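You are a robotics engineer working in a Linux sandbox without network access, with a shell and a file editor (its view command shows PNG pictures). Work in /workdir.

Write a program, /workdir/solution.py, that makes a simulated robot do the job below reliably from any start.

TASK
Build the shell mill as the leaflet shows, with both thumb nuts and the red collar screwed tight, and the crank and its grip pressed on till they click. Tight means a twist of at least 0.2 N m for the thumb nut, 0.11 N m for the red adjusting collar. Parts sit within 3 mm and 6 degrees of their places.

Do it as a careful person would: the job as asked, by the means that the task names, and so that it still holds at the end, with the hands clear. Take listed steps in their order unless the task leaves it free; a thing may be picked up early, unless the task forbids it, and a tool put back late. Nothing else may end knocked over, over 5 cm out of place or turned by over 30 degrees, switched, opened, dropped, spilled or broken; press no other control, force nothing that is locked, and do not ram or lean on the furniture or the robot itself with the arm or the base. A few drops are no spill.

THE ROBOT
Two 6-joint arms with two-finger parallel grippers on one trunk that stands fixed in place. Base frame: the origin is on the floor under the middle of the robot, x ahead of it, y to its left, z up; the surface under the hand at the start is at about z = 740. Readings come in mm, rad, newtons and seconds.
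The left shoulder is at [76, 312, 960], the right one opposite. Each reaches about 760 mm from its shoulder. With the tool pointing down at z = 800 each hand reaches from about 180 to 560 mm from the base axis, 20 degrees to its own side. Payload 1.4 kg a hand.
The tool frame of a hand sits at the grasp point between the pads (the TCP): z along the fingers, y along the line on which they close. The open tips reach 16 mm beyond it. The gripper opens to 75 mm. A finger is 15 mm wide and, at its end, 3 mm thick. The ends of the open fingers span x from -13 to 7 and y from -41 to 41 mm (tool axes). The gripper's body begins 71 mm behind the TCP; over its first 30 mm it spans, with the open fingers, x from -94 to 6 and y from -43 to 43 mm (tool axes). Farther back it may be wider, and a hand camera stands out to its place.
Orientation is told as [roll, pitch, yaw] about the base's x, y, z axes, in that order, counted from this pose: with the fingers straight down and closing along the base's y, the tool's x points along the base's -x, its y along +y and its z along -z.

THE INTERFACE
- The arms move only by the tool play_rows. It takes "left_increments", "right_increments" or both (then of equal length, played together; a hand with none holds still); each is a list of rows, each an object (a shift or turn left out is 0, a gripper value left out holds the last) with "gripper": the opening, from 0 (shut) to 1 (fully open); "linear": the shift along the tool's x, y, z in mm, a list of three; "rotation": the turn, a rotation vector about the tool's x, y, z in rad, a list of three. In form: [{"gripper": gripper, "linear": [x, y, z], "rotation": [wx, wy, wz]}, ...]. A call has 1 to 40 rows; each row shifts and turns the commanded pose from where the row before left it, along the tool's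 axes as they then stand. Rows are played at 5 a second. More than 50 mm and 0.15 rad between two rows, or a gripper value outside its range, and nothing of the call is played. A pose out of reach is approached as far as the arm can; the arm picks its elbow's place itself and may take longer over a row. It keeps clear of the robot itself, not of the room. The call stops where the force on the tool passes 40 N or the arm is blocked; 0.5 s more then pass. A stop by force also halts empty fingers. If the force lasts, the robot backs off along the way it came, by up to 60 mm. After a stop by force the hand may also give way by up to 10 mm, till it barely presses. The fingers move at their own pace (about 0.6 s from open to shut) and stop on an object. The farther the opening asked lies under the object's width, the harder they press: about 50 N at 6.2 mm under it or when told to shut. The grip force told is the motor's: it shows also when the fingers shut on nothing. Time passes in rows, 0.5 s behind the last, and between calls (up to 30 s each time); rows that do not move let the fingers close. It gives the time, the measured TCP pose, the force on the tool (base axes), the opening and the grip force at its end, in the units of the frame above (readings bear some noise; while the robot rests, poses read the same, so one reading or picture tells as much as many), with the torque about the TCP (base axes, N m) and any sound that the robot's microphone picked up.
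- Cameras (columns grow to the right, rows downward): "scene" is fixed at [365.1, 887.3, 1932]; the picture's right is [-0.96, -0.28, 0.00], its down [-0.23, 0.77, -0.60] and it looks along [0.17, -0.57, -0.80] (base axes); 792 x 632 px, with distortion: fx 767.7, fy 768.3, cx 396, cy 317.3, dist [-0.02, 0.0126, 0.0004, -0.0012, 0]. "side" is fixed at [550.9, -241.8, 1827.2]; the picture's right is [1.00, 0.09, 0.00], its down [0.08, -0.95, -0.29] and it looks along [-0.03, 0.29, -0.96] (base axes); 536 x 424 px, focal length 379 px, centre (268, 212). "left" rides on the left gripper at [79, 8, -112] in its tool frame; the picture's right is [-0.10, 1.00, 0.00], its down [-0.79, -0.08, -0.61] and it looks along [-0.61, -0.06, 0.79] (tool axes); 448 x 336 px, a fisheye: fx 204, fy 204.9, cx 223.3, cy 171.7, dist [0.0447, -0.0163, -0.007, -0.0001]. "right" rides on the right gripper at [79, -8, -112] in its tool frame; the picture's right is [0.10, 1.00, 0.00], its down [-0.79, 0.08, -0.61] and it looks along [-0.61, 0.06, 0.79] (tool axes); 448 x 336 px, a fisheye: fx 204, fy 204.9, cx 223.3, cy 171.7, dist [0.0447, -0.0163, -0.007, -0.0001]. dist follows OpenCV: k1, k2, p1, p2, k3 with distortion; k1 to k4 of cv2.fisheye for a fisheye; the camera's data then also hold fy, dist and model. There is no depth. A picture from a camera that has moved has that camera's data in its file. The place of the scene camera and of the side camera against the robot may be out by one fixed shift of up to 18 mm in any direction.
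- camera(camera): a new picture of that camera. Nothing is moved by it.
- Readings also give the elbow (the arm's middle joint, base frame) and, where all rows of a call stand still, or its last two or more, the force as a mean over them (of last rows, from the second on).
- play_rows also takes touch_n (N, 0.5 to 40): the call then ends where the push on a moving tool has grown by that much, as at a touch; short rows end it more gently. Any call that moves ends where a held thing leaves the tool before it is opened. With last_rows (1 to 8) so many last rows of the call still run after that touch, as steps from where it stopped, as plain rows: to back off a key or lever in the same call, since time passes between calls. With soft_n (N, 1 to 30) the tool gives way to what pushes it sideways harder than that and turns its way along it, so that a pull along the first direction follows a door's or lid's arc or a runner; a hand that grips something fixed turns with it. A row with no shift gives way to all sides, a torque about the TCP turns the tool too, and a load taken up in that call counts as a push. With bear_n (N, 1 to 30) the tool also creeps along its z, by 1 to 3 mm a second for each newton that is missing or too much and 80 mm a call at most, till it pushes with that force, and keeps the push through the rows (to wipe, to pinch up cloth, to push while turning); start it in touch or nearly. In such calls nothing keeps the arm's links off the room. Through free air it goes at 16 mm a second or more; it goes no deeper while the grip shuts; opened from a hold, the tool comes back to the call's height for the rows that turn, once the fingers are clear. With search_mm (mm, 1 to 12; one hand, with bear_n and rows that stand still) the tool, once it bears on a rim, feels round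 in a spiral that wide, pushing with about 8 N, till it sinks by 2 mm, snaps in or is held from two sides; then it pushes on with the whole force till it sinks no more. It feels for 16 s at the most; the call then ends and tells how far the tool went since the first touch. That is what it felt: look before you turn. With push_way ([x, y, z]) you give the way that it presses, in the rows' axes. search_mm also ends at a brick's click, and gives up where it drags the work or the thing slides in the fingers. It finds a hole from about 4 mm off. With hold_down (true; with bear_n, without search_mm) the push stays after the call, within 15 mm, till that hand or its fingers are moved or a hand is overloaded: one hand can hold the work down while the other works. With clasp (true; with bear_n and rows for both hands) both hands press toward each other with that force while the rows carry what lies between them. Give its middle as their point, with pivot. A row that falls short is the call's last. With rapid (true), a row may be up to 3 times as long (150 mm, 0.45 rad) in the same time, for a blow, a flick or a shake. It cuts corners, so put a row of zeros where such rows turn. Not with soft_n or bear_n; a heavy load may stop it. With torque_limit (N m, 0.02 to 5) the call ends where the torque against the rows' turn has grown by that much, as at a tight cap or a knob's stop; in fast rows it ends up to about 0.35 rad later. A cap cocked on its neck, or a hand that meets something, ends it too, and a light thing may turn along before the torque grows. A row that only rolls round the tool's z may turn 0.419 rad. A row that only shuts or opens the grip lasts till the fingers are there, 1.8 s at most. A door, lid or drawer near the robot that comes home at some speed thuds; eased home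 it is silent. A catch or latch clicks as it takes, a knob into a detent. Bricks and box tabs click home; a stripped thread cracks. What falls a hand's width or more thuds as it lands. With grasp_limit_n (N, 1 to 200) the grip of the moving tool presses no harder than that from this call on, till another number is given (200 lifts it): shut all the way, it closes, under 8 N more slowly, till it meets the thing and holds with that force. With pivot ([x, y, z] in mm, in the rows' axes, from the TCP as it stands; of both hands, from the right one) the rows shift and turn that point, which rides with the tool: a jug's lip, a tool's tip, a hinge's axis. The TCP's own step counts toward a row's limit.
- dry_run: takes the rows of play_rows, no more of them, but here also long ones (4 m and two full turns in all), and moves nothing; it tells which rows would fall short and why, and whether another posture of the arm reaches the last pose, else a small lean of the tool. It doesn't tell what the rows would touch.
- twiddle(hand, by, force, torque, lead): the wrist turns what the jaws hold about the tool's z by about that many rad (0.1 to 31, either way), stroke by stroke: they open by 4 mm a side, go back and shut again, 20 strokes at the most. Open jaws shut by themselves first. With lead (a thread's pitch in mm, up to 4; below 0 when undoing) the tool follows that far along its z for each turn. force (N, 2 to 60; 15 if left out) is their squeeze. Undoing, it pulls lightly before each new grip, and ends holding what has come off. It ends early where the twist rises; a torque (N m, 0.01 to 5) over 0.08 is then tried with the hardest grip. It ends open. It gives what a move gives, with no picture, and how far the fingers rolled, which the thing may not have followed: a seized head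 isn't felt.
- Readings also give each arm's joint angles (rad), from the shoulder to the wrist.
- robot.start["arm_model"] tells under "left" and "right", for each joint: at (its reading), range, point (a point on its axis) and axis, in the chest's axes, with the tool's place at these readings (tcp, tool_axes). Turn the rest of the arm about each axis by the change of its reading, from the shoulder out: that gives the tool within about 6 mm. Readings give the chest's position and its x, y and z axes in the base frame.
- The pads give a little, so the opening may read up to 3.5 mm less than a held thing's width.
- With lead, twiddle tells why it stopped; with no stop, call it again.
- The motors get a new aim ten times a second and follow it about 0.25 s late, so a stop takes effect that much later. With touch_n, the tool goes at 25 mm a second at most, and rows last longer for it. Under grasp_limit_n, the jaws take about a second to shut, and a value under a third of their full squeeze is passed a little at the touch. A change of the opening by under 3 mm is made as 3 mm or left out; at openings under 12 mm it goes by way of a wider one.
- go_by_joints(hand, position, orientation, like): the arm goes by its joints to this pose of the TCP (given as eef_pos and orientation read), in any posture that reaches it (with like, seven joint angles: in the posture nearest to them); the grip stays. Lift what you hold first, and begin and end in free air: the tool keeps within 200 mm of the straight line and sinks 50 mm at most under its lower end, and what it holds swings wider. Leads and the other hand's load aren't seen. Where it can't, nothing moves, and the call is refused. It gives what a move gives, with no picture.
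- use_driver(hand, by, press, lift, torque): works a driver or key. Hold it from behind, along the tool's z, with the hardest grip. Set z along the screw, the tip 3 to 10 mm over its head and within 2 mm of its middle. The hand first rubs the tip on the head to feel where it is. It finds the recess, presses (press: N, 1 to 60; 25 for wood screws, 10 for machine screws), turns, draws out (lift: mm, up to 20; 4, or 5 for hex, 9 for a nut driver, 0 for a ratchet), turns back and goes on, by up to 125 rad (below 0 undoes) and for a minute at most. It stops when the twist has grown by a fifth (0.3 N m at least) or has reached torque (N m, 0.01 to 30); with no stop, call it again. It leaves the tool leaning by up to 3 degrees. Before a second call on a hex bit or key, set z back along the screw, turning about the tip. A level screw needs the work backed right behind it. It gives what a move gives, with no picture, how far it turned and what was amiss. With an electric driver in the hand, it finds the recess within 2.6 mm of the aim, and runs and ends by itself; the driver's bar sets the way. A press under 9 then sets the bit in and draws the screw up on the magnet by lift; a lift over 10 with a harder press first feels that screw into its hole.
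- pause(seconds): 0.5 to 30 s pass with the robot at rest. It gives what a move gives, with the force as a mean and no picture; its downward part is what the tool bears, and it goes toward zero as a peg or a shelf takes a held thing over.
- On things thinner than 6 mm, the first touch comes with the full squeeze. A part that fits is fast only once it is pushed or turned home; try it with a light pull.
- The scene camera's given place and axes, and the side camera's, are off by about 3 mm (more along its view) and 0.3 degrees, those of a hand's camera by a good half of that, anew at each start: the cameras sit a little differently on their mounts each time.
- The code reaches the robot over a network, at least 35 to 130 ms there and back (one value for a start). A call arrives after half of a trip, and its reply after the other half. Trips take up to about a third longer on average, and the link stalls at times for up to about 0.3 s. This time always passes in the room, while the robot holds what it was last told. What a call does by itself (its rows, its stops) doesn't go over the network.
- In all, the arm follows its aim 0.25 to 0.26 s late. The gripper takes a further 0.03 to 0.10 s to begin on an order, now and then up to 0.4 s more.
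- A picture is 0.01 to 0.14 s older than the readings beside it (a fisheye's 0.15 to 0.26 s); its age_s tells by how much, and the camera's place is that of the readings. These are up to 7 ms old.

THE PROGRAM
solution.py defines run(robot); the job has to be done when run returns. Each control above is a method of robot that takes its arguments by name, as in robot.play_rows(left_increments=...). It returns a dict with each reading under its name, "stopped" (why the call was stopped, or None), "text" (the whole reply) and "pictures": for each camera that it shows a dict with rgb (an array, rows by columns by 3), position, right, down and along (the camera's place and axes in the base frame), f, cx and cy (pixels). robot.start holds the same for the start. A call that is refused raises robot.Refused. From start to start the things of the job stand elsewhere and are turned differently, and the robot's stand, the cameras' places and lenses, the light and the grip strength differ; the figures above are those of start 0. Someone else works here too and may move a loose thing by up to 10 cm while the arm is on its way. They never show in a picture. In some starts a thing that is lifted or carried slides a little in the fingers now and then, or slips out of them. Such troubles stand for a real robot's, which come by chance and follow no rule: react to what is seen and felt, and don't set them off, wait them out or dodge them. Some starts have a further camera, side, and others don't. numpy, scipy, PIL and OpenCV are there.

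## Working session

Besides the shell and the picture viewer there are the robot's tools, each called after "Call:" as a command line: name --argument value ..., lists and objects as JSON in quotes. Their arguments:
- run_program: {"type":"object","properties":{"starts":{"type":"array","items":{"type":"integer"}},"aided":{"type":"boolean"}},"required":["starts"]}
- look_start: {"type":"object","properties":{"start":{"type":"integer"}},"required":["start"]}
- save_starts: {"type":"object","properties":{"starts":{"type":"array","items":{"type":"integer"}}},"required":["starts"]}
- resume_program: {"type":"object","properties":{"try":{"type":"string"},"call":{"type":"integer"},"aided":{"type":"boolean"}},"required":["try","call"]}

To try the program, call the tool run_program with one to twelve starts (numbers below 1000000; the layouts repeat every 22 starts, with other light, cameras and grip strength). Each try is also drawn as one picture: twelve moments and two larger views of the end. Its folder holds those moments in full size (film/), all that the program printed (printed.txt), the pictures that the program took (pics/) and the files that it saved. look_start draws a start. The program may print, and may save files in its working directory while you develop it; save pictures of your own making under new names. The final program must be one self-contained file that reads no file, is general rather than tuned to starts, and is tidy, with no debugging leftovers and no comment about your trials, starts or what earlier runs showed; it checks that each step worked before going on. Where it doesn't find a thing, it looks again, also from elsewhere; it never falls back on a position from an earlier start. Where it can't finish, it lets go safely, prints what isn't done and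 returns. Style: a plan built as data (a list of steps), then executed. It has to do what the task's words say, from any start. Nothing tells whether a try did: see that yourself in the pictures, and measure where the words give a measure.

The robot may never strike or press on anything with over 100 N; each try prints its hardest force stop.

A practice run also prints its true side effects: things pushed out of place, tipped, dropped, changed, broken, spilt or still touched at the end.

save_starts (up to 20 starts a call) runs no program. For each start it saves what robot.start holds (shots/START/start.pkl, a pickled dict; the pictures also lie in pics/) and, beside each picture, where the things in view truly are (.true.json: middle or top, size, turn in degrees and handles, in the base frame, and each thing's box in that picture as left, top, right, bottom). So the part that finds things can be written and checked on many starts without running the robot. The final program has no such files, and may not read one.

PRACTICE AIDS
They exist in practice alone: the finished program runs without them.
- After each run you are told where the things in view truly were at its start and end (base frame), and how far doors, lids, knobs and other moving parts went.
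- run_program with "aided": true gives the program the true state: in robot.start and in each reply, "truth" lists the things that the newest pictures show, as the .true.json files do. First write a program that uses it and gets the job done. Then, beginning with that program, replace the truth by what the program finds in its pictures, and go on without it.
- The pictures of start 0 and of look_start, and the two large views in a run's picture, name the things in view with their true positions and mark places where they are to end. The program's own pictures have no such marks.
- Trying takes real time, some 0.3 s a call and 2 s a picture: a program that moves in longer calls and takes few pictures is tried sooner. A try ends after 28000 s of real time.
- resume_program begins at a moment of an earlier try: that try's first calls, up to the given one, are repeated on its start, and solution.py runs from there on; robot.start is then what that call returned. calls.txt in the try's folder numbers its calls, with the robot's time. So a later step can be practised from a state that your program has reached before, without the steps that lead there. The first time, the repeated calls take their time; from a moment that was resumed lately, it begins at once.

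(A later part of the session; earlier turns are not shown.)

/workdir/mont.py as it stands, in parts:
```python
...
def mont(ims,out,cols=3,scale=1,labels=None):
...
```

```bash
cd /workdir && cat src/x0.py dv.py shp.py ba0.py d5.py cal.py mont.py
```

```text
import pickle
np.set_printoptions(precision=2,suppress=True,linewidth=200)
class X:
    def __init__(s,robot):
        s.r=robot; s.last=robot.start; s.cmd={h:s.read(h) for h in SIDE}; s.log=[]; s.pics=[]
    def read(s,h):
        return pose(Rotation.from_euler('xyz',s.last[h+'_orientation']).as_matrix()@DOWN_POSE,s.last[h+'_eef_pos'])
    def rows(s,h,T,step=35,n=None,grip=None):
        A=s.cmd[h]; w=turn_vector(A[:3,:3].T@T[:3,:3]); d=T[:3,3]-A[:3,3]
        n=n or max(1,math.ceil(np.linalg.norm(d)/step),math.ceil(np.linalg.norm(w)/.14))
        rows=[];P=A
        for i in range(1,n+1):
            Q=pose(A[:3,:3]@turn(w*i/n),A[:3,3]+d*i/n); D=inverse(P)@Q; P=Q
            rows.append(dict(linear=D[:3,3].tolist(),rotation=turn_vector(D[:3,:3]).tolist()))
            if grip is not None: rows[-1]['gripper']=grip
        return rows
    def go(s,h,T,step=35,n=None,grip=None,show=False,still=0,**k):
        rows=s.rows(h,T,step,n,grip)+[{}]*still
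        s.last=s.r.play_rows(**{h+'_increments':rows},**k); s.cmd[h]=T
        M=s.read(h); q=np.delete(s.last[h+'_joint angles'],2); qc=joints_for(h,T)
        if show or s.last["stopped"]: print(h,"t",s.last['t'],'n',len(rows),'cmd',T[:3,3],'err',M[:3,3]-T[:3,3],'dq',None if qc is None else (q-qc)*1000,'F',s.last[h+'_wrist_force'],s.last['stopped'],list(s.last.get('pictures',{})))
        if show: print(s.last['text'],list(s.last))
        s.log.append((h,T,{k:v for k,v in s.last.items() if k!='pictures'}))
    def pic(s,c,tag=''):
        r=s.r.camera(camera=c); p=r['pictures'][c]; p=dict(p); p['cam']=c;p['tag']=tag; p['truth']=r.get('truth'); p['read']={k:v for k,v in r.items() if k not in('pictures','truth')}; s.pics.append(p); return r
    def save(s):
        pickle.dump((s.log,s.pics),open('log.pkl','wb'))
def G(x,y,z,hd=0,p=0): return pose(attitude(math.radians(hd),math.radians(p)),[x,y,z])
import pickle,sys
exec(open('src/kin.py').read());exec(open('src/cam.py').read())
from mont import mont
np.set_printoptions(precision=2,suppress=True,linewidth=170)
def crop(v,c,half,n=300):
    o=v.pose[:3,3];a=unit(np.array(c)-o);r=unit(np.cross(a,UP)) if abs(a[2])<.97 else unit(np.cross(a,[1,0,0]));d=np.cross(a,r)
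    g=np.linspace(-half,half,n);P=np.array(c)+g[None,:,None]*r+g[:,None,None]*d
    uv=v.project(P).astype('f')
    return cv2.remap(v.rgb,uv[...,0],uv[...,1],cv2.INTER_CUBIC)[...,::-1].copy()
exec(open('src/geo.py').read())
def overlay(v,uvs,k=2,flip=True):
    im=cv2.resize(v.rgb[...,::-1],None,fx=k,fy=k,interpolation=cv2.INTER_CUBIC)
    for uv in uvs:
        u=np.rint((uv+.5)*k-.5).astype(int);im[u[:,1],u[:,0]]=(255,255,0)
    return im[::-1,::-1].copy() if flip and v.fisheye else im
def readpose(r,h): return pose(Rotation.from_euler('xyz',r[h+'_orientation']).as_matrix()@DOWN_POSE,r[h+'_eef_pos'])
# name~value defines a free number
SRC={
'board':"[block('board',(a~-235,b~85),(c~-440,d~440),(-9,0))]",
'mill':"""[block('grey',(a~-89,b~64),(-c~89,c),(0,d~6)),
 block('brown',(e~-54,f~54),(-g~75,g),(h~54,i~68)),
 *[block('brown',(j~-50,k~50),(S*l~47,S*m~60),(d,h)) for S in (-1,1)],
 *[Lathe('steel',[(0,i),(n~4,i),(n,o~177),(p~2.2,q~180),(0,q)],(0,S*58,0)) for S in (-1,1)],
 Lathe('grey',[(r~6.5,d),(s~11,d),(s,t~24),(r,t)],(u~-72,v~-73,0)),
 Lathe('dark',[(0,i),(w~24,i),(w,i+.2),(0,i+.2)]),Lathe('grey',[(x~8.5,i),(y~12,i),(y,i+.4),(x,i+.4)])]""",
'holders':"[Lathe('brown',[(4.5,0),(a~11,0),(a,b~16),(4.5,b)],(25,145,0)),Lathe('brown',[(6.5,0),(c~14,0),(c,d~18),(6.5,d)],(-15,370,0))]",
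'drawer':"""[block('wood',(a~-40,b~-32),(-50,50),(0,45)),block('wood',(b,59),(-c~44,c),(0,d~4)),
 *[block('wood',(b,59),(S*e~39.5,S*c),(0,f~40)) for S in (-1,1)],block('wood',(g~54.5,59),(-c,c),(0,f)),
 Lathe('brass',[(0,0),(h~4,0),(h,i~10),(j~9,i),(j,k~17),(l~6,59+a),(0,59+a)],(a,0,m~22),turn([0,-math.pi/2,0]))]""",
'foot':"[Lathe('brass',[(0,0),(a~7.5,0),(a,b~9),(11,b),(11,20),(c~5.5,20),(4.3,18),(4.3,3),(0,3)])]",
'spindle':"[Lathe('steel',[(0,0),(2.5,0),(a~4,2),(a,b~16),(8,b),(8,c~19),(a,c),(a,d~143),(e~2,146),(0,146)])]",
'sweeper':"[Lathe('orange',[(a~4.5,0),(9,0),(9,12),(a,12)]),*[block('orange',(-b~1.5,b),(S*8,S*22),(c~1,d~9)) for S in (-1,1)]]",
'cone':"[Lathe('steel',[(a~4.5,0),(b~18,0),(b,c~4),(d~11,24),(a,24)])]",
'worm':"[Lathe('grey',[(a~4.5,0),(b~9.5,0),(c~11.3,d~3),(c,e~21),(b,f~22),(b,25),(a,25)])]",
'housing':"""[Lathe('green',[(a~25,0),(30,0),(30,32),(a,32)]),*[block('green',(-b~7,b),(S*27,S*52),(0,c~10)) for S in (-1,1)],
 *[Lathe('green',[(d~4.8,0),(10.5,0),(10.5,c),(d,c)],(0,S*58,0)) for S in (-1,1)]]""",
'ring':"[Lathe('steel',[(20,0),(a~24.5,0),(a,b~8),(29,b),(29,26),(c~21.5,26),(d~18,e~23)])]",
'hopper':"""[Lathe('green',[(a~16,0),(b~19,0),(b,c~6),(i~24,c),(41,d~32),(41,40),(e~37.5,40),(e,f~32),(a,j~6)]),*[block('green',(-g~7,g),(S*39,S*52),(h~32,40)) for S in (-1,1)],
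 *[Lathe('green',[(k~4.8,h),(10.5,h),(10.5,40),(k,40)],(0,S*58,0)) for S in (-1,1)]]""",
'guard':"[Lathe('yellow',[(a~4.5,0),(b~8,0),(b,14),(a,14)]),Lathe('yellow',[(c~25,0),(28,0),(28,d~3),(c,d)]),*[block('yellow',(-e~1.2,e),(7,26),(0,d),K*math.pi/3) for K in range(6)]]",
'bridge':"""[Lathe('grey',[(a~8,0),(12.5,0),(12.5,c~8),(e~11.5,c),(e,20),(a,20)]),*[block('grey',(-b~8,b),(S*9,S*52),(0,c)) for S in (-1,1)],
 *[Lathe('grey',[(d~4.8,0),(10.5,0),(10.5,c),(d,c)],(0,S*58,0)) for S in (-1,1)]]""",
'top':"[Lathe('white',[(c~4.4,0),(a~7.5,0),(a,b~13),(12,b),(12,23),(c,23)])]",
'brush':"[Lathe('blue',[(0,0),(a~6,0),(a,b~55),(0,b)]),Lathe('steel',[(0,b),(c~6.2,b),(c,d~68),(9,90),(0,90)])]",
'nut':"[Lathe('brass',[(a~4.3,0),(b~10,0),(b,c~3),(d~13.8,c),(d,14),(a,14)])]",
'collar':"[Lathe('red',[(12.5,0),(b~18.8,0),(b,22),(a~4.6,22),(a,19),(12.5,19)])]",
'crank':"""[Lathe('grey',[(4.2,0),(a~12,0),(a,b~15),(c~10,d~17),(0,d),(0,12),(4.2,12)]),block('grey',(-e~7,e),(f~-78,-9),(g~0.5,h~6)),
 Lathe('steel',[(0,h),(i~3.5,h),(i,j~20),(2,j+1.5),(0,j+1.5)],(0,k~-70,0))]""",
'grip':"[Lathe('wood',[(3.8,0),(a~9,0),(b~9.3,c~13),(d~12.5,e~21),(d,f~28),(g~8,h~32),(0,h),(0,16),(3.8,16)])]",
'finger':"""[Hull('dark',[(X,Y,16) for X in (a~-6,7) for Y in (0,b~1.5)]+[(X,Y,-12) for X in (c~-24,7) for Y in (d~0.3,e~5.5)]),
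 Hull('dark',[(X,Y,-12) for X in (c,7) for Y in (d,e)]+[(X,Y,-42) for X in (f~-55,7) for Y in (g~1,h~19)])]""",
}
import re
NAMES={'meal drawer':'drawer','brass foot bush':'foot','mill spindle':'spindle','orange sweeper':'sweeper','cone burr':'cone','feed worm':'worm','burr housing':'housing','ring burr':'ring','green hopper':'hopper','finger guard':'guard','mill bridge':'bridge','white top bush':'top','burr brush':'brush','thumb nut':'nut','red adjusting collar':'collar'}
DIM={k:{a:float(b) for a,b in re.findall(r'(\w)~(-?[\d.]+)',s)} for k,s in SRC.items()}
CODE={k:re.sub(r'~-?[\d.]+','',s) for k,s in SRC.items()}
from dv import *
from shp import *
import json,time
def build(k,d=None): return Shape(eval(CODE[k],{**globals(),**(d or DIM[k])}),6 if k=='board' else 1.5)
def tpose(t): return pose(yawed(math.radians(t['yaw']+90)),[*t['centre'][:2],t['foot_top_z'][0]])
def bodies(truth):
    B={}
    for t in truth:
        if t['tilt']==0: k=NAMES[t['name']];B[k+('2' if k in B else '')]=tpose(t)
    B['mill']=pose(None,B['spindle'][:3,3]-[25,145,0]);return B
def mask(gap):
    g=gap/2
    return Shape([Hull('d',[(x,s*(g+y),19) for x in(-8,9) for y in(-2,4)]+[(x,s*(g+y),z) for x in(-94,9) for y in(-2,25) for z in(-50,-72)]) for s in(-1,1)]+[block('d',(-94,9),(-50,50),(-100,-55)),block('d',(-80,-10),(-34,34),(-200,-90))],20)
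def load(run):
    log,pics=pickle.load(open(f'runs/{run}/log.pkl','rb'));calls=[l.split()[3] for l in open(f'runs/{run}/calls.txt')]
    idx=np.cumsum([c=='play_rows' for c in calls])[[c=='camera' for c in calls]]-1;V=[]
    for p,i in zip(pics,idx):
        v=View(p['cam'],p);v.tag=p['tag'];v.read=log[i][2];v.run=run;V.append(v)
    return V,bodies(pics[0]['truth'])
def scene(v,B,SH):
    L=[(k,k.rstrip('2'),T) for k,T in B.items()]+[('mill','board',B['mill']),('mill','holders',B['mill'])]
    occ=[]
    if v.fisheye:
        if not hasattr(v,'mask'): v.mask=mask(v.read[v.name+'_finger_gap']);v.rel=inverse(v.told)@readpose(v.read,v.name)
        occ=[(v.mask,v.pose@v.rel)]
    out=[]
    for b,k,T in L:
        if k not in('board','holders','mill') and not v.shows(v.project(apply(T,SH[k].middle)),-20): continue
        o=outline(v,SH[k],T,occ+[(SH[k2],T2) for b2,k2,T2 in L if (b2,k2)!=(b,k) and k2!='board'],8 if k=='board' else 2.5)
        if len(o[0])>3: out.append((b,k,T,o))
    return out
def anneal(v,uv,n,A,rng,N=5000):
    d=A.shape[2];z=rng.normal(size=(N,d));step=.3
    for blur in (5.,5.,5.,2.5,2.5,2.5,1.2,1.2):
        s=v.edge_score(uv+(z@A.reshape(-1,d).T).reshape(len(z),-1,2),n,blur).mean(1)-.002*(z**2).sum(1)
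        top=z[np.argsort(-s)[:40]];best=s.max()
        z=np.vstack([top,top[(rng.random(1200)**2*40).astype(int)]+rng.normal(size=(1200,d))@np.linalg.cholesky(np.linalg.inv(np.eye(d)/.5**2+np.einsum('nid,nie->de',A,A)/len(A)/blur**2*2)).T])
    return top[0],best
def coarse(v,B,SH,rng):
  for sc in(1,.3):
    o=scene(v,B,SH);P,uv,n=[np.vstack([x[3][i] for x in o]) for i in range(3)];i=rng.permutation(len(P))[:350];P,uv,n=P[i],uv[i],n[i]
    S=v.slopes(P)[1];A=-np.concatenate([np.cross((P-v.pose[:3,3])[:,None],S)*(.045 if v.fisheye else .005),S*9],2)*sc
    z,s=anneal(v,uv,n,A,rng);z=z*sc
    v.pose=pose(turn(z[:3]*(.045 if v.fisheye else .005))@v.pose[:3,:3],v.pose[:3,3]+z[3:]*9)
  return s
if __name__=='__main__':
    t=time.time();SH={k:build(k) for k in SRC};print(time.time()-t);rng=np.random.default_rng(0);R={};ims=[]
    for run in['005_start0','004_start0','006_start5','006_start8','006_start13']:
        V,B=load(run);s=[(coarse(v,B,SH,rng),v.__dict__.pop("edge_maps"),v.__dict__.pop("gradient"))[0] for v in V];print(run,np.array(s),time.time()-t)
        for v,a in zip(V,s): v.score=a
        R[run]=V,B
    pickle.dump(R,open('ba0.pkl','wb'))
    for run,i in(('005_start0',0),('005_start0',17),('005_start0',24),('006_start8',3)):
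        v=R[run][0][i];ims.append(overlay(v,[o[3][1] for o in scene(v,R[run][1],SH)])[200:])
    mont(ims,'v/a.png',2)
import sys;sys.argv=sys.argv[:1]
from ba1 import *
F=dict(mill=dict(a=-89,b=65,c=90,d=7,e=-54,f=54,g=74,h=56,i=68,j=-49.5,k=50,l=44,m=62,n=4,o=181,p=2,q=184,r=6.5,s=11,t=29,u=-73,v=-74,w=24,x=8,y=12),holders=dict(a=12,b=16,c=14.5,d=20),
drawer=dict(a=-39,b=-31,c=42,d=4,e=37,f=38,g=54,h=4,i=12,j=11,k=18,l=8,m=24),foot=dict(a=7.5,b=10,c=6),spindle=dict(a=4,b=17,c=20,d=143,e=2),
cone=dict(c=7),ring=dict(a=24.5,b=8,c=20,d=16,e=22),hopper=dict(a=18,b=24,c=3,i=24.2,d=31,e=38,f=32,j=3,g=8,h=29,k=4.5),guard=dict(c=25,e=1.2),bridge=dict(a=8,c=10,e=12),nut=dict(b=10,c=4),grip=dict(a=10,b=10.5,c=15,d=13.7,e=22,f=28,g=8,h=33),top=dict(c=4.3,b=14))
for k in F: DIM[k].update(F[k])
SH={k:build(k) for k in SRC}
def show(v,sh,T,half,n=370,c=None):
    c=apply(T,sh.middle if c is None else c);im=crop(v,c,half,n);P=outline(v,sh,T,[],1)[0]
    o=v.pose[:3,3];a=unit(c-o);r=unit(np.cross(a,UP)) if abs(a[2])<.97 else unit(np.cross(a,[1,0,0]));d=np.cross(a,r)
    Q=(P-o)/((P-o)@a)[:,None]*np.linalg.norm(c-o)
    for u in (np.c_[Q@r,Q@d]/half+1)/2*(n-1): cv2.circle(im,tuple(int(x*8) for x in u),5,(255,255,0),-1,cv2.LINE_AA,3)
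    return im
if __name__=='__main__':
  V,B=R['005_start0'];L=[('grip',0,22),('foot',19,16),('nut',17,18),('ring',6,33),('ring',0,33),('hopper',4,50),('crank',17,50),('cone',39,22),('worm',3,18),('bridge',36,30),('top',39,18),('spindle',39,24,[0,0,16]),('drawer',11,70),('guard',27,30)]
  ims=[show(V[l[1]],SH[l[0]],B[l[0]],l[2],c=l[3] if len(l)>3 else None) for l in L]
  ims.append(show(R['004_start0'][0][6],SH['mill'],B['mill'],20,c=[0,-58,172]))
  mont(ims,'v/a.jpg',5)
import sys;sys.argv=sys.argv[:1]
from ba1 import *
from scipy.optimize import least_squares
def torques(h,q):
    ax,T=frames_for(h,q)
    ms=[(1,(ax[1][0]+ax[2][0])/2,1.3),(2,(ax[2][0]+ax[3][0])/2,1.0),(3,ax[4][0]*.7+ax[3][0]*.3,.45),(4,apply(T,[-44,0,-150]),.4),(5,apply(T,[-42,0,-80]),.7)]
    return np.array([sum(np.cross((p-ax[j][0])/1000,[0,0,-9.81*m])@ax[j][1] for k,p,m in ms if k>=j) for j in range(6)])
if __name__=='__main__':
 for st in('start0','start5','start8','start13'):
  for h in SIDE:
    V=[v for r in R if r[4:]==st for v in R[r][0] if v.name==h and v.tag not in('hand',)]
    rel=pose(Rotation.from_matrix([v.rel[:3,:3] for v in V]).mean().as_matrix(),np.mean([v.rel[:3,3] for v in V],0))
    Q=np.array([joints_for(h,v.told@rel) for v in V])
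    D=np.array([joints_for(h,v.pose@rel@pose(None,MO[st,h])) if joints_for(h,v.pose@rel@pose(None,MO[st,h])) is not None else np.zeros(6) for v in V])-Q;TQ=np.array([torques(h,q) for q in Q])
    if st=='start0': print(inverse(rel)[:3,3],turn_vector(inverse(rel)[:3,:3])*1000,np.std([v.rel[:3,3] for v in V],0))
    if st=='start5' or (st=='start0' and h=='right'):
      for v,q,d,t in list(zip(V,Q,D,TQ))[::2 if st=='start0' else 1]: print(h[0],v.tag[:6].ljust(6),q,np.rint(d*1000).astype(int),t[1:].round(1))
    print(st,h,D.mean(0)*1000,D.std(0)*1000)
import cv2,sys,numpy as np,glob
def mont(ims,out,cols=3,scale=1,labels=None):
    ims=[cv2.imread(i) if isinstance(i,str) else i for i in ims]
    ims=[cv2.resize(i,None,fx=scale,fy=scale,interpolation=cv2.INTER_CUBIC if scale>1 else cv2.INTER_AREA) for i in ims]
    h=max(i.shape[0] for i in ims);w=max(i.shape[1] for i in ims)
    cols=min(cols,len(ims))
    M=np.zeros((h*((len(ims)+cols-1)//cols),w*cols,3),np.uint8)
    for k,i in enumerate(ims):
        M[k//cols*h:k//cols*h+i.shape[0],k%cols*w:k%cols*w+i.shape[1]]=i
        if labels: cv2.putText(M,str(labels[k]),(k%cols*w+3,k//cols*h+14),0,.5,(0,255,255),1,cv2.LINE_AA)
    cv2.imwrite(out,M)
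if __name__=='__main__':
    f=sys.argv[3:]
    mont(f,'v/a.jpg',int(sys.argv[1]),float(sys.argv[2]),[x.split('/')[-1][:-4] for x in f])
```

View /workdir/v/leaf.png

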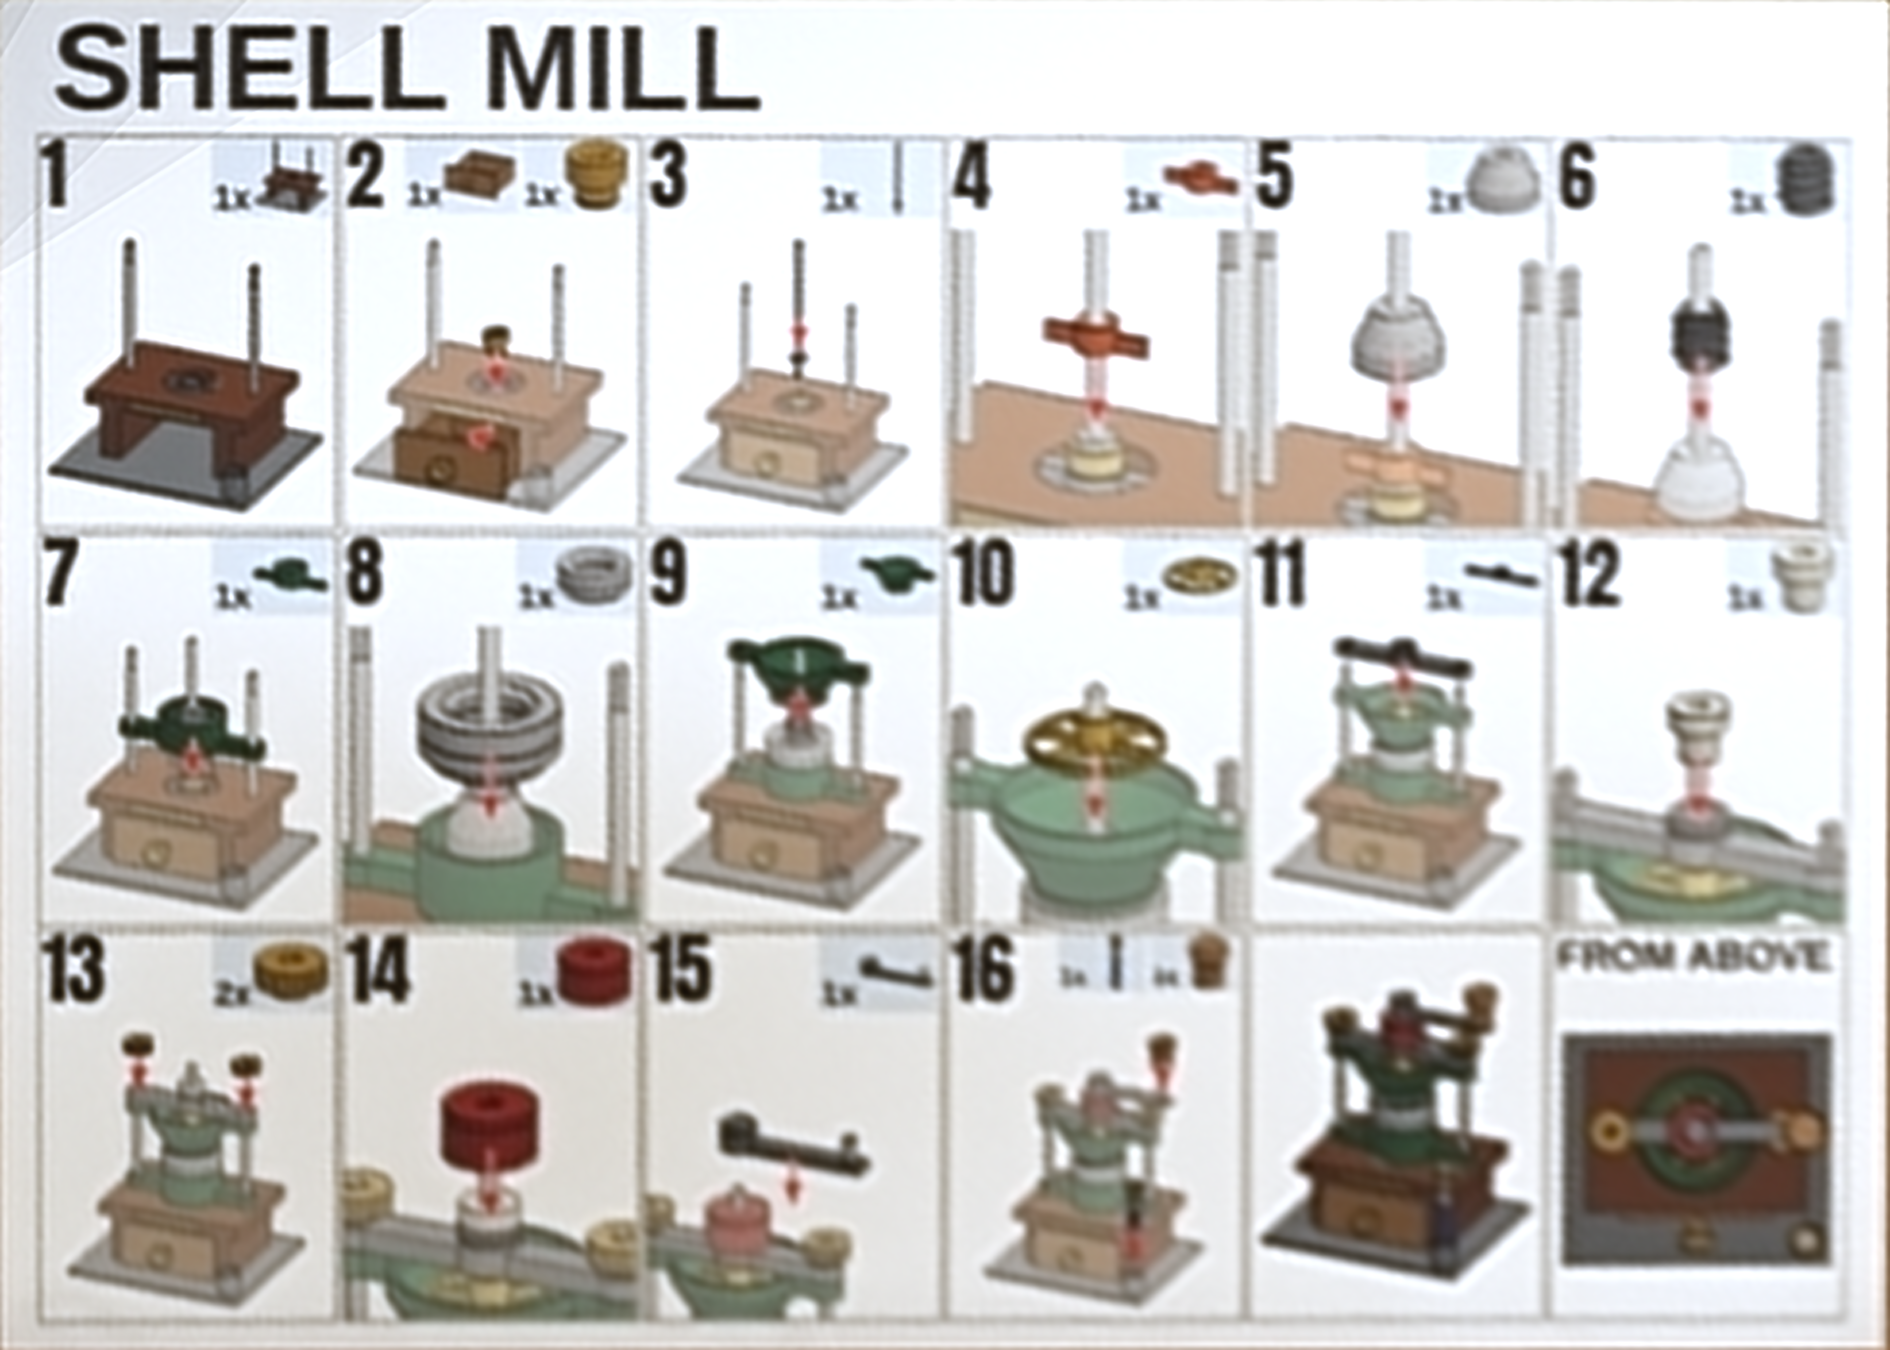

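```bash
cd /workdir && cat ba1.py cal2.py cal3.py src/e3.py; ls runs/005_start0 runs/005_start0/pics | head -70; ls shots/0 shots/0/pics
```

```text
from ba0 import *
from scipy.spatial import cKDTree
import os
def fingers(v,SH):
    g=v.read[v.name+'_finger_gap']/2;out=[]
    if g<10: return out
    for s in(-1,1):
        T=v.pose@v.rel@pose(None,MO[v.run[4:],v.name])@np.diag([1,s,1,1.])@pose(None,[0,g,0]);o=outline(v,SH['finger'],T,[],2)
        L=apply(inverse(T),o[0]);k=(L[:,2]>-40)&((L[:,0]<6)|(L[:,1]>1.2)|(L[:,2]>10))
        out.append((('mount',v.name),'finger',T,[a[k] for a in o]))
    return out
if os.path.exists('ba1.pkl'): R,D,MO=pickle.load(open('ba1.pkl','rb'));[DIM[k].update({a:b for a,b in D[k].items() if a in DIM[k]}) for k in D if k not in sys.argv[2:]]
else:
    R=pickle.load(open('ba0.pkl','rb'));R['004_start0']=R['004_start0'][0],R['005_start0'][1]
    MO={(r[4:],h):np.zeros(3) for r in R for h in SIDE};SH={k:build(k) for k in SRC}
    for k,c,yaws in(('crank',(325,-45),range(70,100,2)),('grip',(355,-381),[0])):
        best=[]
        for y in yaws:
            T=pose(yawed(math.radians(y)),[*c,749]);G=np.array([(a,b,0) for a in range(-20,21) for b in range(-20,21)]);s=0
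            for v in R['004_start0'][0][:4]:
                P,uv,n,g=outline(v,SH[k],T)
                if len(P): s=s+v.edge_score(v.project(P+G[:,None]),n,2.5).mean(1)
            best.append((s.max(),y,G[s.argmax()]))
        s,y,g=max(best,key=lambda a:a[0]);print(k,s,y,g);R['005_start0'][1][k]=pose(yawed(math.radians(y)),g+[*c,749])
if __name__=='__main__':
  for sig in eval(sys.argv[1]):
    t=time.time();SH={k:build(k) for k in SRC};SP={k:[build(k,{**DIM[k],a:DIM[k][a]+1e-4}) for a in DIM[k]] for k in SRC}
    I={};N=0;pri=[]
    def ix(k,n,s):
        global N
        if k not in I: I[k]=np.arange(N,N+n);N+=n;pri.extend(s)
        return I[k]
    M=[]
    for run,(V,B) in R.items():
        for i,v in enumerate(V):
            if v.tag=='hand' and not v.fisheye: continue
            for b,k,T,(P,uv,n,g) in scene(v,B,SH)+(fingers(v,SH) if v.fisheye else []):
                off,w=v.edge_marks(uv,n,max(3,3*sig));eye=v.pose[:3,3];e=apply(inverse(T),eye);L=apply(inverse(T),P);gl=g@T[:3,:3]
                sc=np.linalg.norm(apply(T,SH[k].middle)-eye)/v.focal[0];Jd=np.zeros((len(P),len(SP[k])))
                if (sc<1.3 or k in('board','mill','holders')) and not v.tag.startswith('lash'):
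                  for j,sp in enumerate(SP[k]):
                    Q=sp.edges(e,sc*{'board':8,'finger':2}.get(k,2.5))[0];d,m=cKDTree(Q).query(L);Jd[:,j]=((Q[m]-L)*gl).sum(1)/1e-4*(d<1e-3)
                J=[Jd];c=[ix(k,Jd.shape[1],[.5]*Jd.shape[1])]
                if k=='finger': J+=[g@(v.pose@v.rel)[:3,:3]];c+=[ix((run[4:],v.name),3,[1e3]*3)];w=w*.1
                else:
                    J+=[-np.cross(P-eye,g),-g];c+=[ix((run,i),6,[.03]*3+[8]*3)]
                    if b!='mill': J+=[np.cross(P-T[:3,3],g),g];c+=[ix((run[4:],b),6,[.01 if b in('spindle','brush') else 1e-6]*2+[.01,.3,.3,1e-4])]
                M.append((np.hstack(J),np.concatenate(c),off,w,k))
            v.__dict__.pop('gradient',0);v.__dict__.pop('edge_maps',0)
    x=np.zeros(N)
    for it in range(6):
        H=np.diag(1/np.array(pri)**2);r=np.zeros(N);st={}
        for k in MO: H[I[k],I[k]]+=1/.5**2;r[I[k]]-=MO[k]/.5**2
        for J,c,off,w,k in M:
            d=off-(J@x[c])[:,None];p=w*np.exp(-.5*(d/sig)**2);W=p.sum(1);o=(p*off).sum(1)/(W+1e-9);W=W/(W+.3)
            H[np.ix_(c,c)]+=J.T@(J*W[:,None]);r[c]+=J.T@(W*o);st.setdefault(k,[]).append(W)
        x=np.linalg.solve(H,r)
    for k in DIM:
        for a,d in zip(DIM[k],x[I[k]]): DIM[k][a]+=float(np.clip(d,-2,2))
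    for k in MO: MO[k]+=x[I[k]]
    def mv(T,d): return pose(turn(d[:3])@T[:3,:3],T[:3,3]+d[3:])
    for run,(V,B) in R.items():
        for i,v in enumerate(V):
            if (run,i) in I: v.pose=mv(v.pose,x[I[run,i]])
        for b in B:
            if (run[4:],b) in I and run[:3]!='004': B[b]=mv(B[b],x[I[run[4:],b]])
    pickle.dump((R,DIM,MO),open('ba1.pkl','wb'))
  print(time.time()-t)
  for k in DIM: print(k,round(np.concatenate(st[k]).mean(),2),' '.join(f'{a}={b:.1f}' for a,b in DIM[k].items()))
  print(np.array(list(MO.values())).T)
from cal import *
DATA=[]
for st in('start0','start5','start8','start13'):
  for h in SIDE:
    V=[v for r in R if r[4:]==st for v in R[r][0] if v.name==h and v.tag not in('hand',)]
    rel=pose(Rotation.from_matrix([v.rel[:3,:3] for v in V]).mean().as_matrix(),np.mean([v.rel[:3,3] for v in V],0))
    Y=[];F=[]
    for v in V:
        T=v.told@rel;q=joints_for(h,T);U=v.pose@rel@pose(None,MO[st,h]);ax,_=frames_for(h,q);p=T[:3,3]
        Y.append(np.r_[turn_vector(U[:3,:3]@T[:3,:3].T)*300,U[:3,3]-p])
        tw=lambda o,a:np.r_[a*300,np.cross(a,p-o)];tr=lambda a:np.r_[0,0,0,a]
        J=np.array([tw(*a) for a in ax]).T;tq=torques(h,q);E=np.eye(3)
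        F.append(dict(off=J*.01,gain=J*(q-[.4,.5,1.7,.4,1.57,0])*.01,sag=(J*tq*[0,.001,.001,.01,.01,0])[:,1:5],bt=np.array([tr(e) for e in E]).T,br=np.array([tw(ax[0][0]-[0,0,60],e)*.01 for e in E[:2]]).T,
          ct=np.array([tr(e) for e in T[:3,:3].T]).T,cr=np.array([tw(v.told[:3,3],e)*.01 for e in T[:3,:3].T]).T,quad=J*(q-[.4,.5,1.7,.4,1.57,0])**2*.01,
          ln=np.array([tr(unit(ax[i+1][0]-ax[i][0])) for i in (1,2,3)]).T))
    DATA.append((st,h,np.array(Y),F,V))
for ks in(['off'],['off','sag'],['off','gain'],['off','bt'],['off','bt','br'],['off','ct','cr'],['off','bt','br','ct','cr'],['off','bt','br','ct','cr','sag'],['off','bt','br','ct','cr','sag','gain','quad','ln']):
    o=[]
    for st,h,Y,F,V in DATA:
        A=np.vstack([np.hstack([f[k] for k in ks]) for f in F]);x=np.linalg.solve(A.T@A+np.eye(A.shape[1])*.01,A.T@Y.ravel());r=(Y.ravel()-A@x).reshape(-1,6);o.append(r.std())
        if len(ks)==6: print('   ',st,h[0],x.round(1))
        if len(ks)==6 and st=='start0': print(r.std(0))
    print(ks,np.array(o))
import io,contextlib
with contextlib.redirect_stdout(io.StringIO()): from cal2 import *
for st,h,Y,F,V in DATA[2:]:
    o=[]
    L=[i for i,v in enumerate(V) if v.tag.startswith('lash')];J=F[L[0]]['off']/10
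    for i in L: o.append(np.linalg.solve(J.T@J+np.eye(6)*.01,J.T@(Y[i]-Y[L].mean(0))))
    o=np.array(o);print(st,h[0],'J1',o[:,0].round(1),'J5',o[:,4].round(1),'J6',o[:,5].round(1),o[:,1:4].std(0).round(1))
S=dict(off=[1.2,1.5,1.2,7,2,2.5],bt=[20,5,6],br=[.5,.5],ct=[1,1,1],cr=[.4]*3,sag=[1,1,1.5,1.5],gain=[.6]*6,ln=[1,1,1])
X=[]
for st,h,Y,F,V in DATA:
    A=np.vstack([np.hstack([f[k] for k in S]) for f in F]);s=np.concatenate(list(S.values()));X.append(np.linalg.solve(A.T@A/.5+np.diag(1/s**2),A.T@Y.ravel()/.5))
X=np.array(X);i=0
for k in S: n=len(S[k]);print(k,X[:,i:i+n].mean(0),X[:,i:i+n].std(0));i+=n
import time
def ok(h,T):
    q=joints_for(h,T)
    return q is not None and np.all(q>JOINT_LOW+.1) and np.all(q<JOINT_HIGH-.1) and q[2]>FORE_ANGLE+0.3
def run(robot):
    t0=time.time()
    x=X(robot); rng=np.random.default_rng(1)
    th=robot.start['truth']; th=th['things'] if isinstance(th,dict) and 'things' in th else th
    sp=[t for t in th if t['name']=='mill spindle'][0]['centre']; m=np.array([sp[0]-20,sp[1]-155,800])
    x.go('left',G(250,480,1000))
    for h in ('right','left'):
        s=SIDE[h];n=0
        while n<9:
            hd=-s*rng.uniform(-25,85);p=rng.uniform(10,55)
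            T=G(m[0]+rng.uniform(-200,0),m[1]+s*rng.uniform(-30,200),rng.uniform(860,1010),hd,p)
            near=np.hypot(T[0,3]-m[0],max(0,abs(T[1,3]-m[1]-50)-110))
            if near<110 and T[2,3]<990: continue
            U=T.copy();U[2,3]=1000
            c=apply(inverse(T),m)-[79,0,-112];c=unit(c)
            if not(ok(h,T) and ok(h,U)) or c@[-.61,0,.79]<.8 or c@[-.79,0,-.61]>-.2: continue
            n+=1
            x.go(h,U,45);x.go(h,T,25,still=1);x.pic(h,'cal')
            if n==9:
                for j in (0,4,5):
                    for d in (.04,-.04):
                        q=joints_for(h,T);q[j]+=d
                        x.go(h,tool_for(h,q),n=2);x.go(h,T,n=4,still=1);x.pic(h,f'lash{j}{d:+}')
            x.go(h,U,45)
        x.go(h,G(250,480*s,1000))
    x.pic('scene')
    x.save();print('real',time.time()-t0,time.strftime('%T'))
runs/005_start0:
calls.txt
film
film.png
log.pkl
pics
printed.txt
solution.py

runs/005_start0/pics:
000_left.json
000_left.png
000_right.json
000_right.png
000_scene.json
000_scene.png
000_side.json
000_side.png
003_right.json
003_right.png
008_right.json
008_right.png
013_right.json
013_right.png
018_right.json
018_right.png
023_right.json
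023_right.png
028_right.json
028_right.png
033_right.json
033_right.png
038_right.json
038_right.png
043_right.json
043_right.png
048_right.json
048_right.png
053_right.json
053_right.png
058_right.json
058_right.png
063_right.json
063_right.png
068_right.json
068_right.png
073_right.json
073_right.png
078_right.json
078_right.png
083_right.json
083_right.png
088_right.json
088_right.png
093_right.json
093_right.png
098_right.json
098_right.png
102_right.json
102_right.png
107_right.json
107_right.png
112_right.json
112_right.png
117_right.json
117_right.png
121_right.json
121_right.png
126_right.json
126_right.png
shots/0:
pics
start.pkl

shots/0/pics:
000_left.json
000_left.png
000_left.true.json
000_right.json
000_right.png
000_right.true.json
000_scene.json
000_scene.png
000_scene.true.json
000_side.json
000_side.png
000_side.true.json
```

View /workdir/start0/pics/000_scene.png

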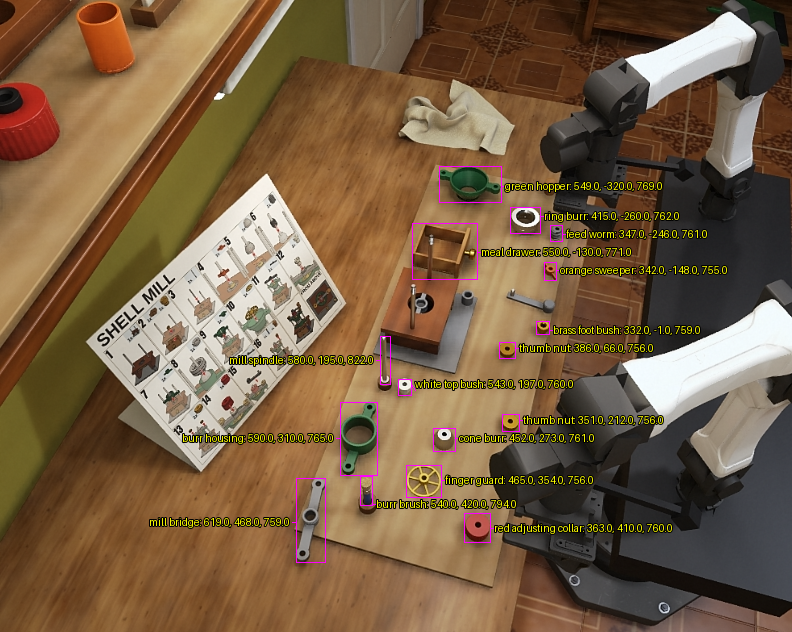

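```bash
cd /workdir && rm -f v/a.jpg && python3 -c "
from mont import *
import glob
f=sorted(glob.glob('runs/006_start5/pics/*_right.png'))[1:4]+sorted(glob.glob('runs/006_start8/pics/*_left.png'))[1:4]+sorted(glob.glob('runs/005_start0/pics/*_right.png'))[1:20:7]
mont([cv2.imread(x)[::-1,::-1] for x in f],'v/a.jpg',3,1.3)
"; cat shots/0/pics/000_scene.true.json | head -60; cat shots/0/pics/000_right.json
```

```text
{"time_s": 0.0, "things": [{"name": "meal drawer", "centre": [550.0, -130.0, 771.0], "size": [100.0, 118.0, 45.0], "yaw": -90.0, "tilt": 0, "foot_top_z": [749.0, 794.0], "box": [412, 223, 477, 279]}, {"name": "brass foot bush", "centre": [332.0, -1.0, 759.0], "size": [22.0, 22.0, 20.0], "yaw": -8.0, "tilt": 0, "foot_top_z": [749.0, 769.0], "box": [536, 321, 549, 334]}, {"name": "mill spindle", "centre": [580.0, 195.0, 822.0], "size": [16.0, 16.0, 146.0], "yaw": -90.0, "tilt": 0, "foot_top_z": [749.0, 895.0], "box": [380, 336, 390, 384]}, {"name": "orange sweeper", "centre": [342.0, -148.0, 755.0], "size": [44.0, 18.0, 12.0], "yaw": 129.0, "tilt": 0, "foot_top_z": [749.0, 761.0], "box": [544, 262, 556, 280]}, {"name": "cone burr", "centre": [452.0, 273.0, 761.0], "size": [36.0, 36.0, 24.0], "yaw": 81.0, "tilt": 0, "foot_top_z": [749.0, 773.0], "box": [433, 428, 455, 451]}, {"name": "feed worm", "centre": [347.0, -246.0, 761.0], "size": [24.0, 24.0, 25.0], "yaw": 78.0, "tilt": 0, "foot_top_z": [749.0, 774.0], "box": [550, 225, 562, 241]}, {"name": "burr housing", "centre": [590.0, 310.0, 765.0], "size": [137.0, 60.0, 32.0], "yaw": -90.0, "tilt": 0, "foot_top_z": [749.0, 781.0], "box": [340, 402, 377, 475]}, {"name": "ring burr", "centre": [415.0, -260.0, 762.0], "size": [58.0, 58.0, 26.0], "yaw": -90.0, "tilt": 0, "foot_top_z": [749.0, 775.0], "box": [510, 207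, 540, 233]}, {"name": "green hopper", "centre": [549.0, -320.0, 769.0], "size": [137.0, 82.0, 40.0], "yaw": -5.0, "tilt": 0, "foot_top_z": [749.0, 789.0], "box": [439, 166, 501, 202]}, {"name": "finger guard", "centre": [465.0, 354.0, 756.0], "size": [56.0, 56.0, 14.0], "yaw": 121.0, "tilt": 0, "foot_top_z": [749.0, 763.0], "box": [406, 465, 441, 497]}, {"name": "mill bridge", "centre": [619.0, 468.0, 759.0], "size": [137.0, 25.0, 20.0], "yaw": -82.0, "tilt": 0, "foot_top_z": [749.0, 769.0], "box": [296, 478, 325, 562]}, {"name": "white top bush", "centre": [543.0, 197.0, 760.0], "size": [24.0, 24.0, 23.0], "yaw": 46.0, "tilt": 0, "foot_top_z": [749.0, 772.0], "box": [398, 379, 411, 395]}, {"name": "burr brush", "centre": [540.0, 420.0, 794.0], "size": [18.0, 18.0, 90.0], "yaw": -90.0, "tilt": 0, "foot_top_z": [749.0, 839.0], "box": [360, 476, 372, 505]}, {"name": "thumb nut", "centre": [386.0, 66.0, 756.0], "size": [28.0, 28.0, 14.0], "yaw": 133.0, "tilt": 0, "foot_top_z": [749.0, 763.0], "box": [499, 342, 515, 358]}, {"name": "thumb nut", "centre": [351.0, 212.0, 756.0], "size": [28.0, 28.0, 14.0], "yaw": 139.0, "tilt": 0, "foot_top_z": [749.0, 763.0], "box": [502, 414, 519, 431]}, {"name": "red adjusting collar", "centre": [363.0, 410.0, 760.0], "size": [38.0, 38.0, 22.0], "yaw": -59.0, "tilt": 0, "foot_top_z": [749.0, 771.0], "box": [464, 513, 490, 542]}]}{"position": [185.2, -81.2, 1106.9], "right": [-0.1001, 0.995, 0.0018], "down": [0.7778, 0.0772, 0.6237], "along": [0.6205, 0.0638, -0.7817], "f": 204.0, "cx": 223.3, "cy": 171.7, "fy": 204.9, "dist": [0.0447, -0.0163, -0.007, -0.0001], "model": "fisheye", "age_s": 0.21}
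```

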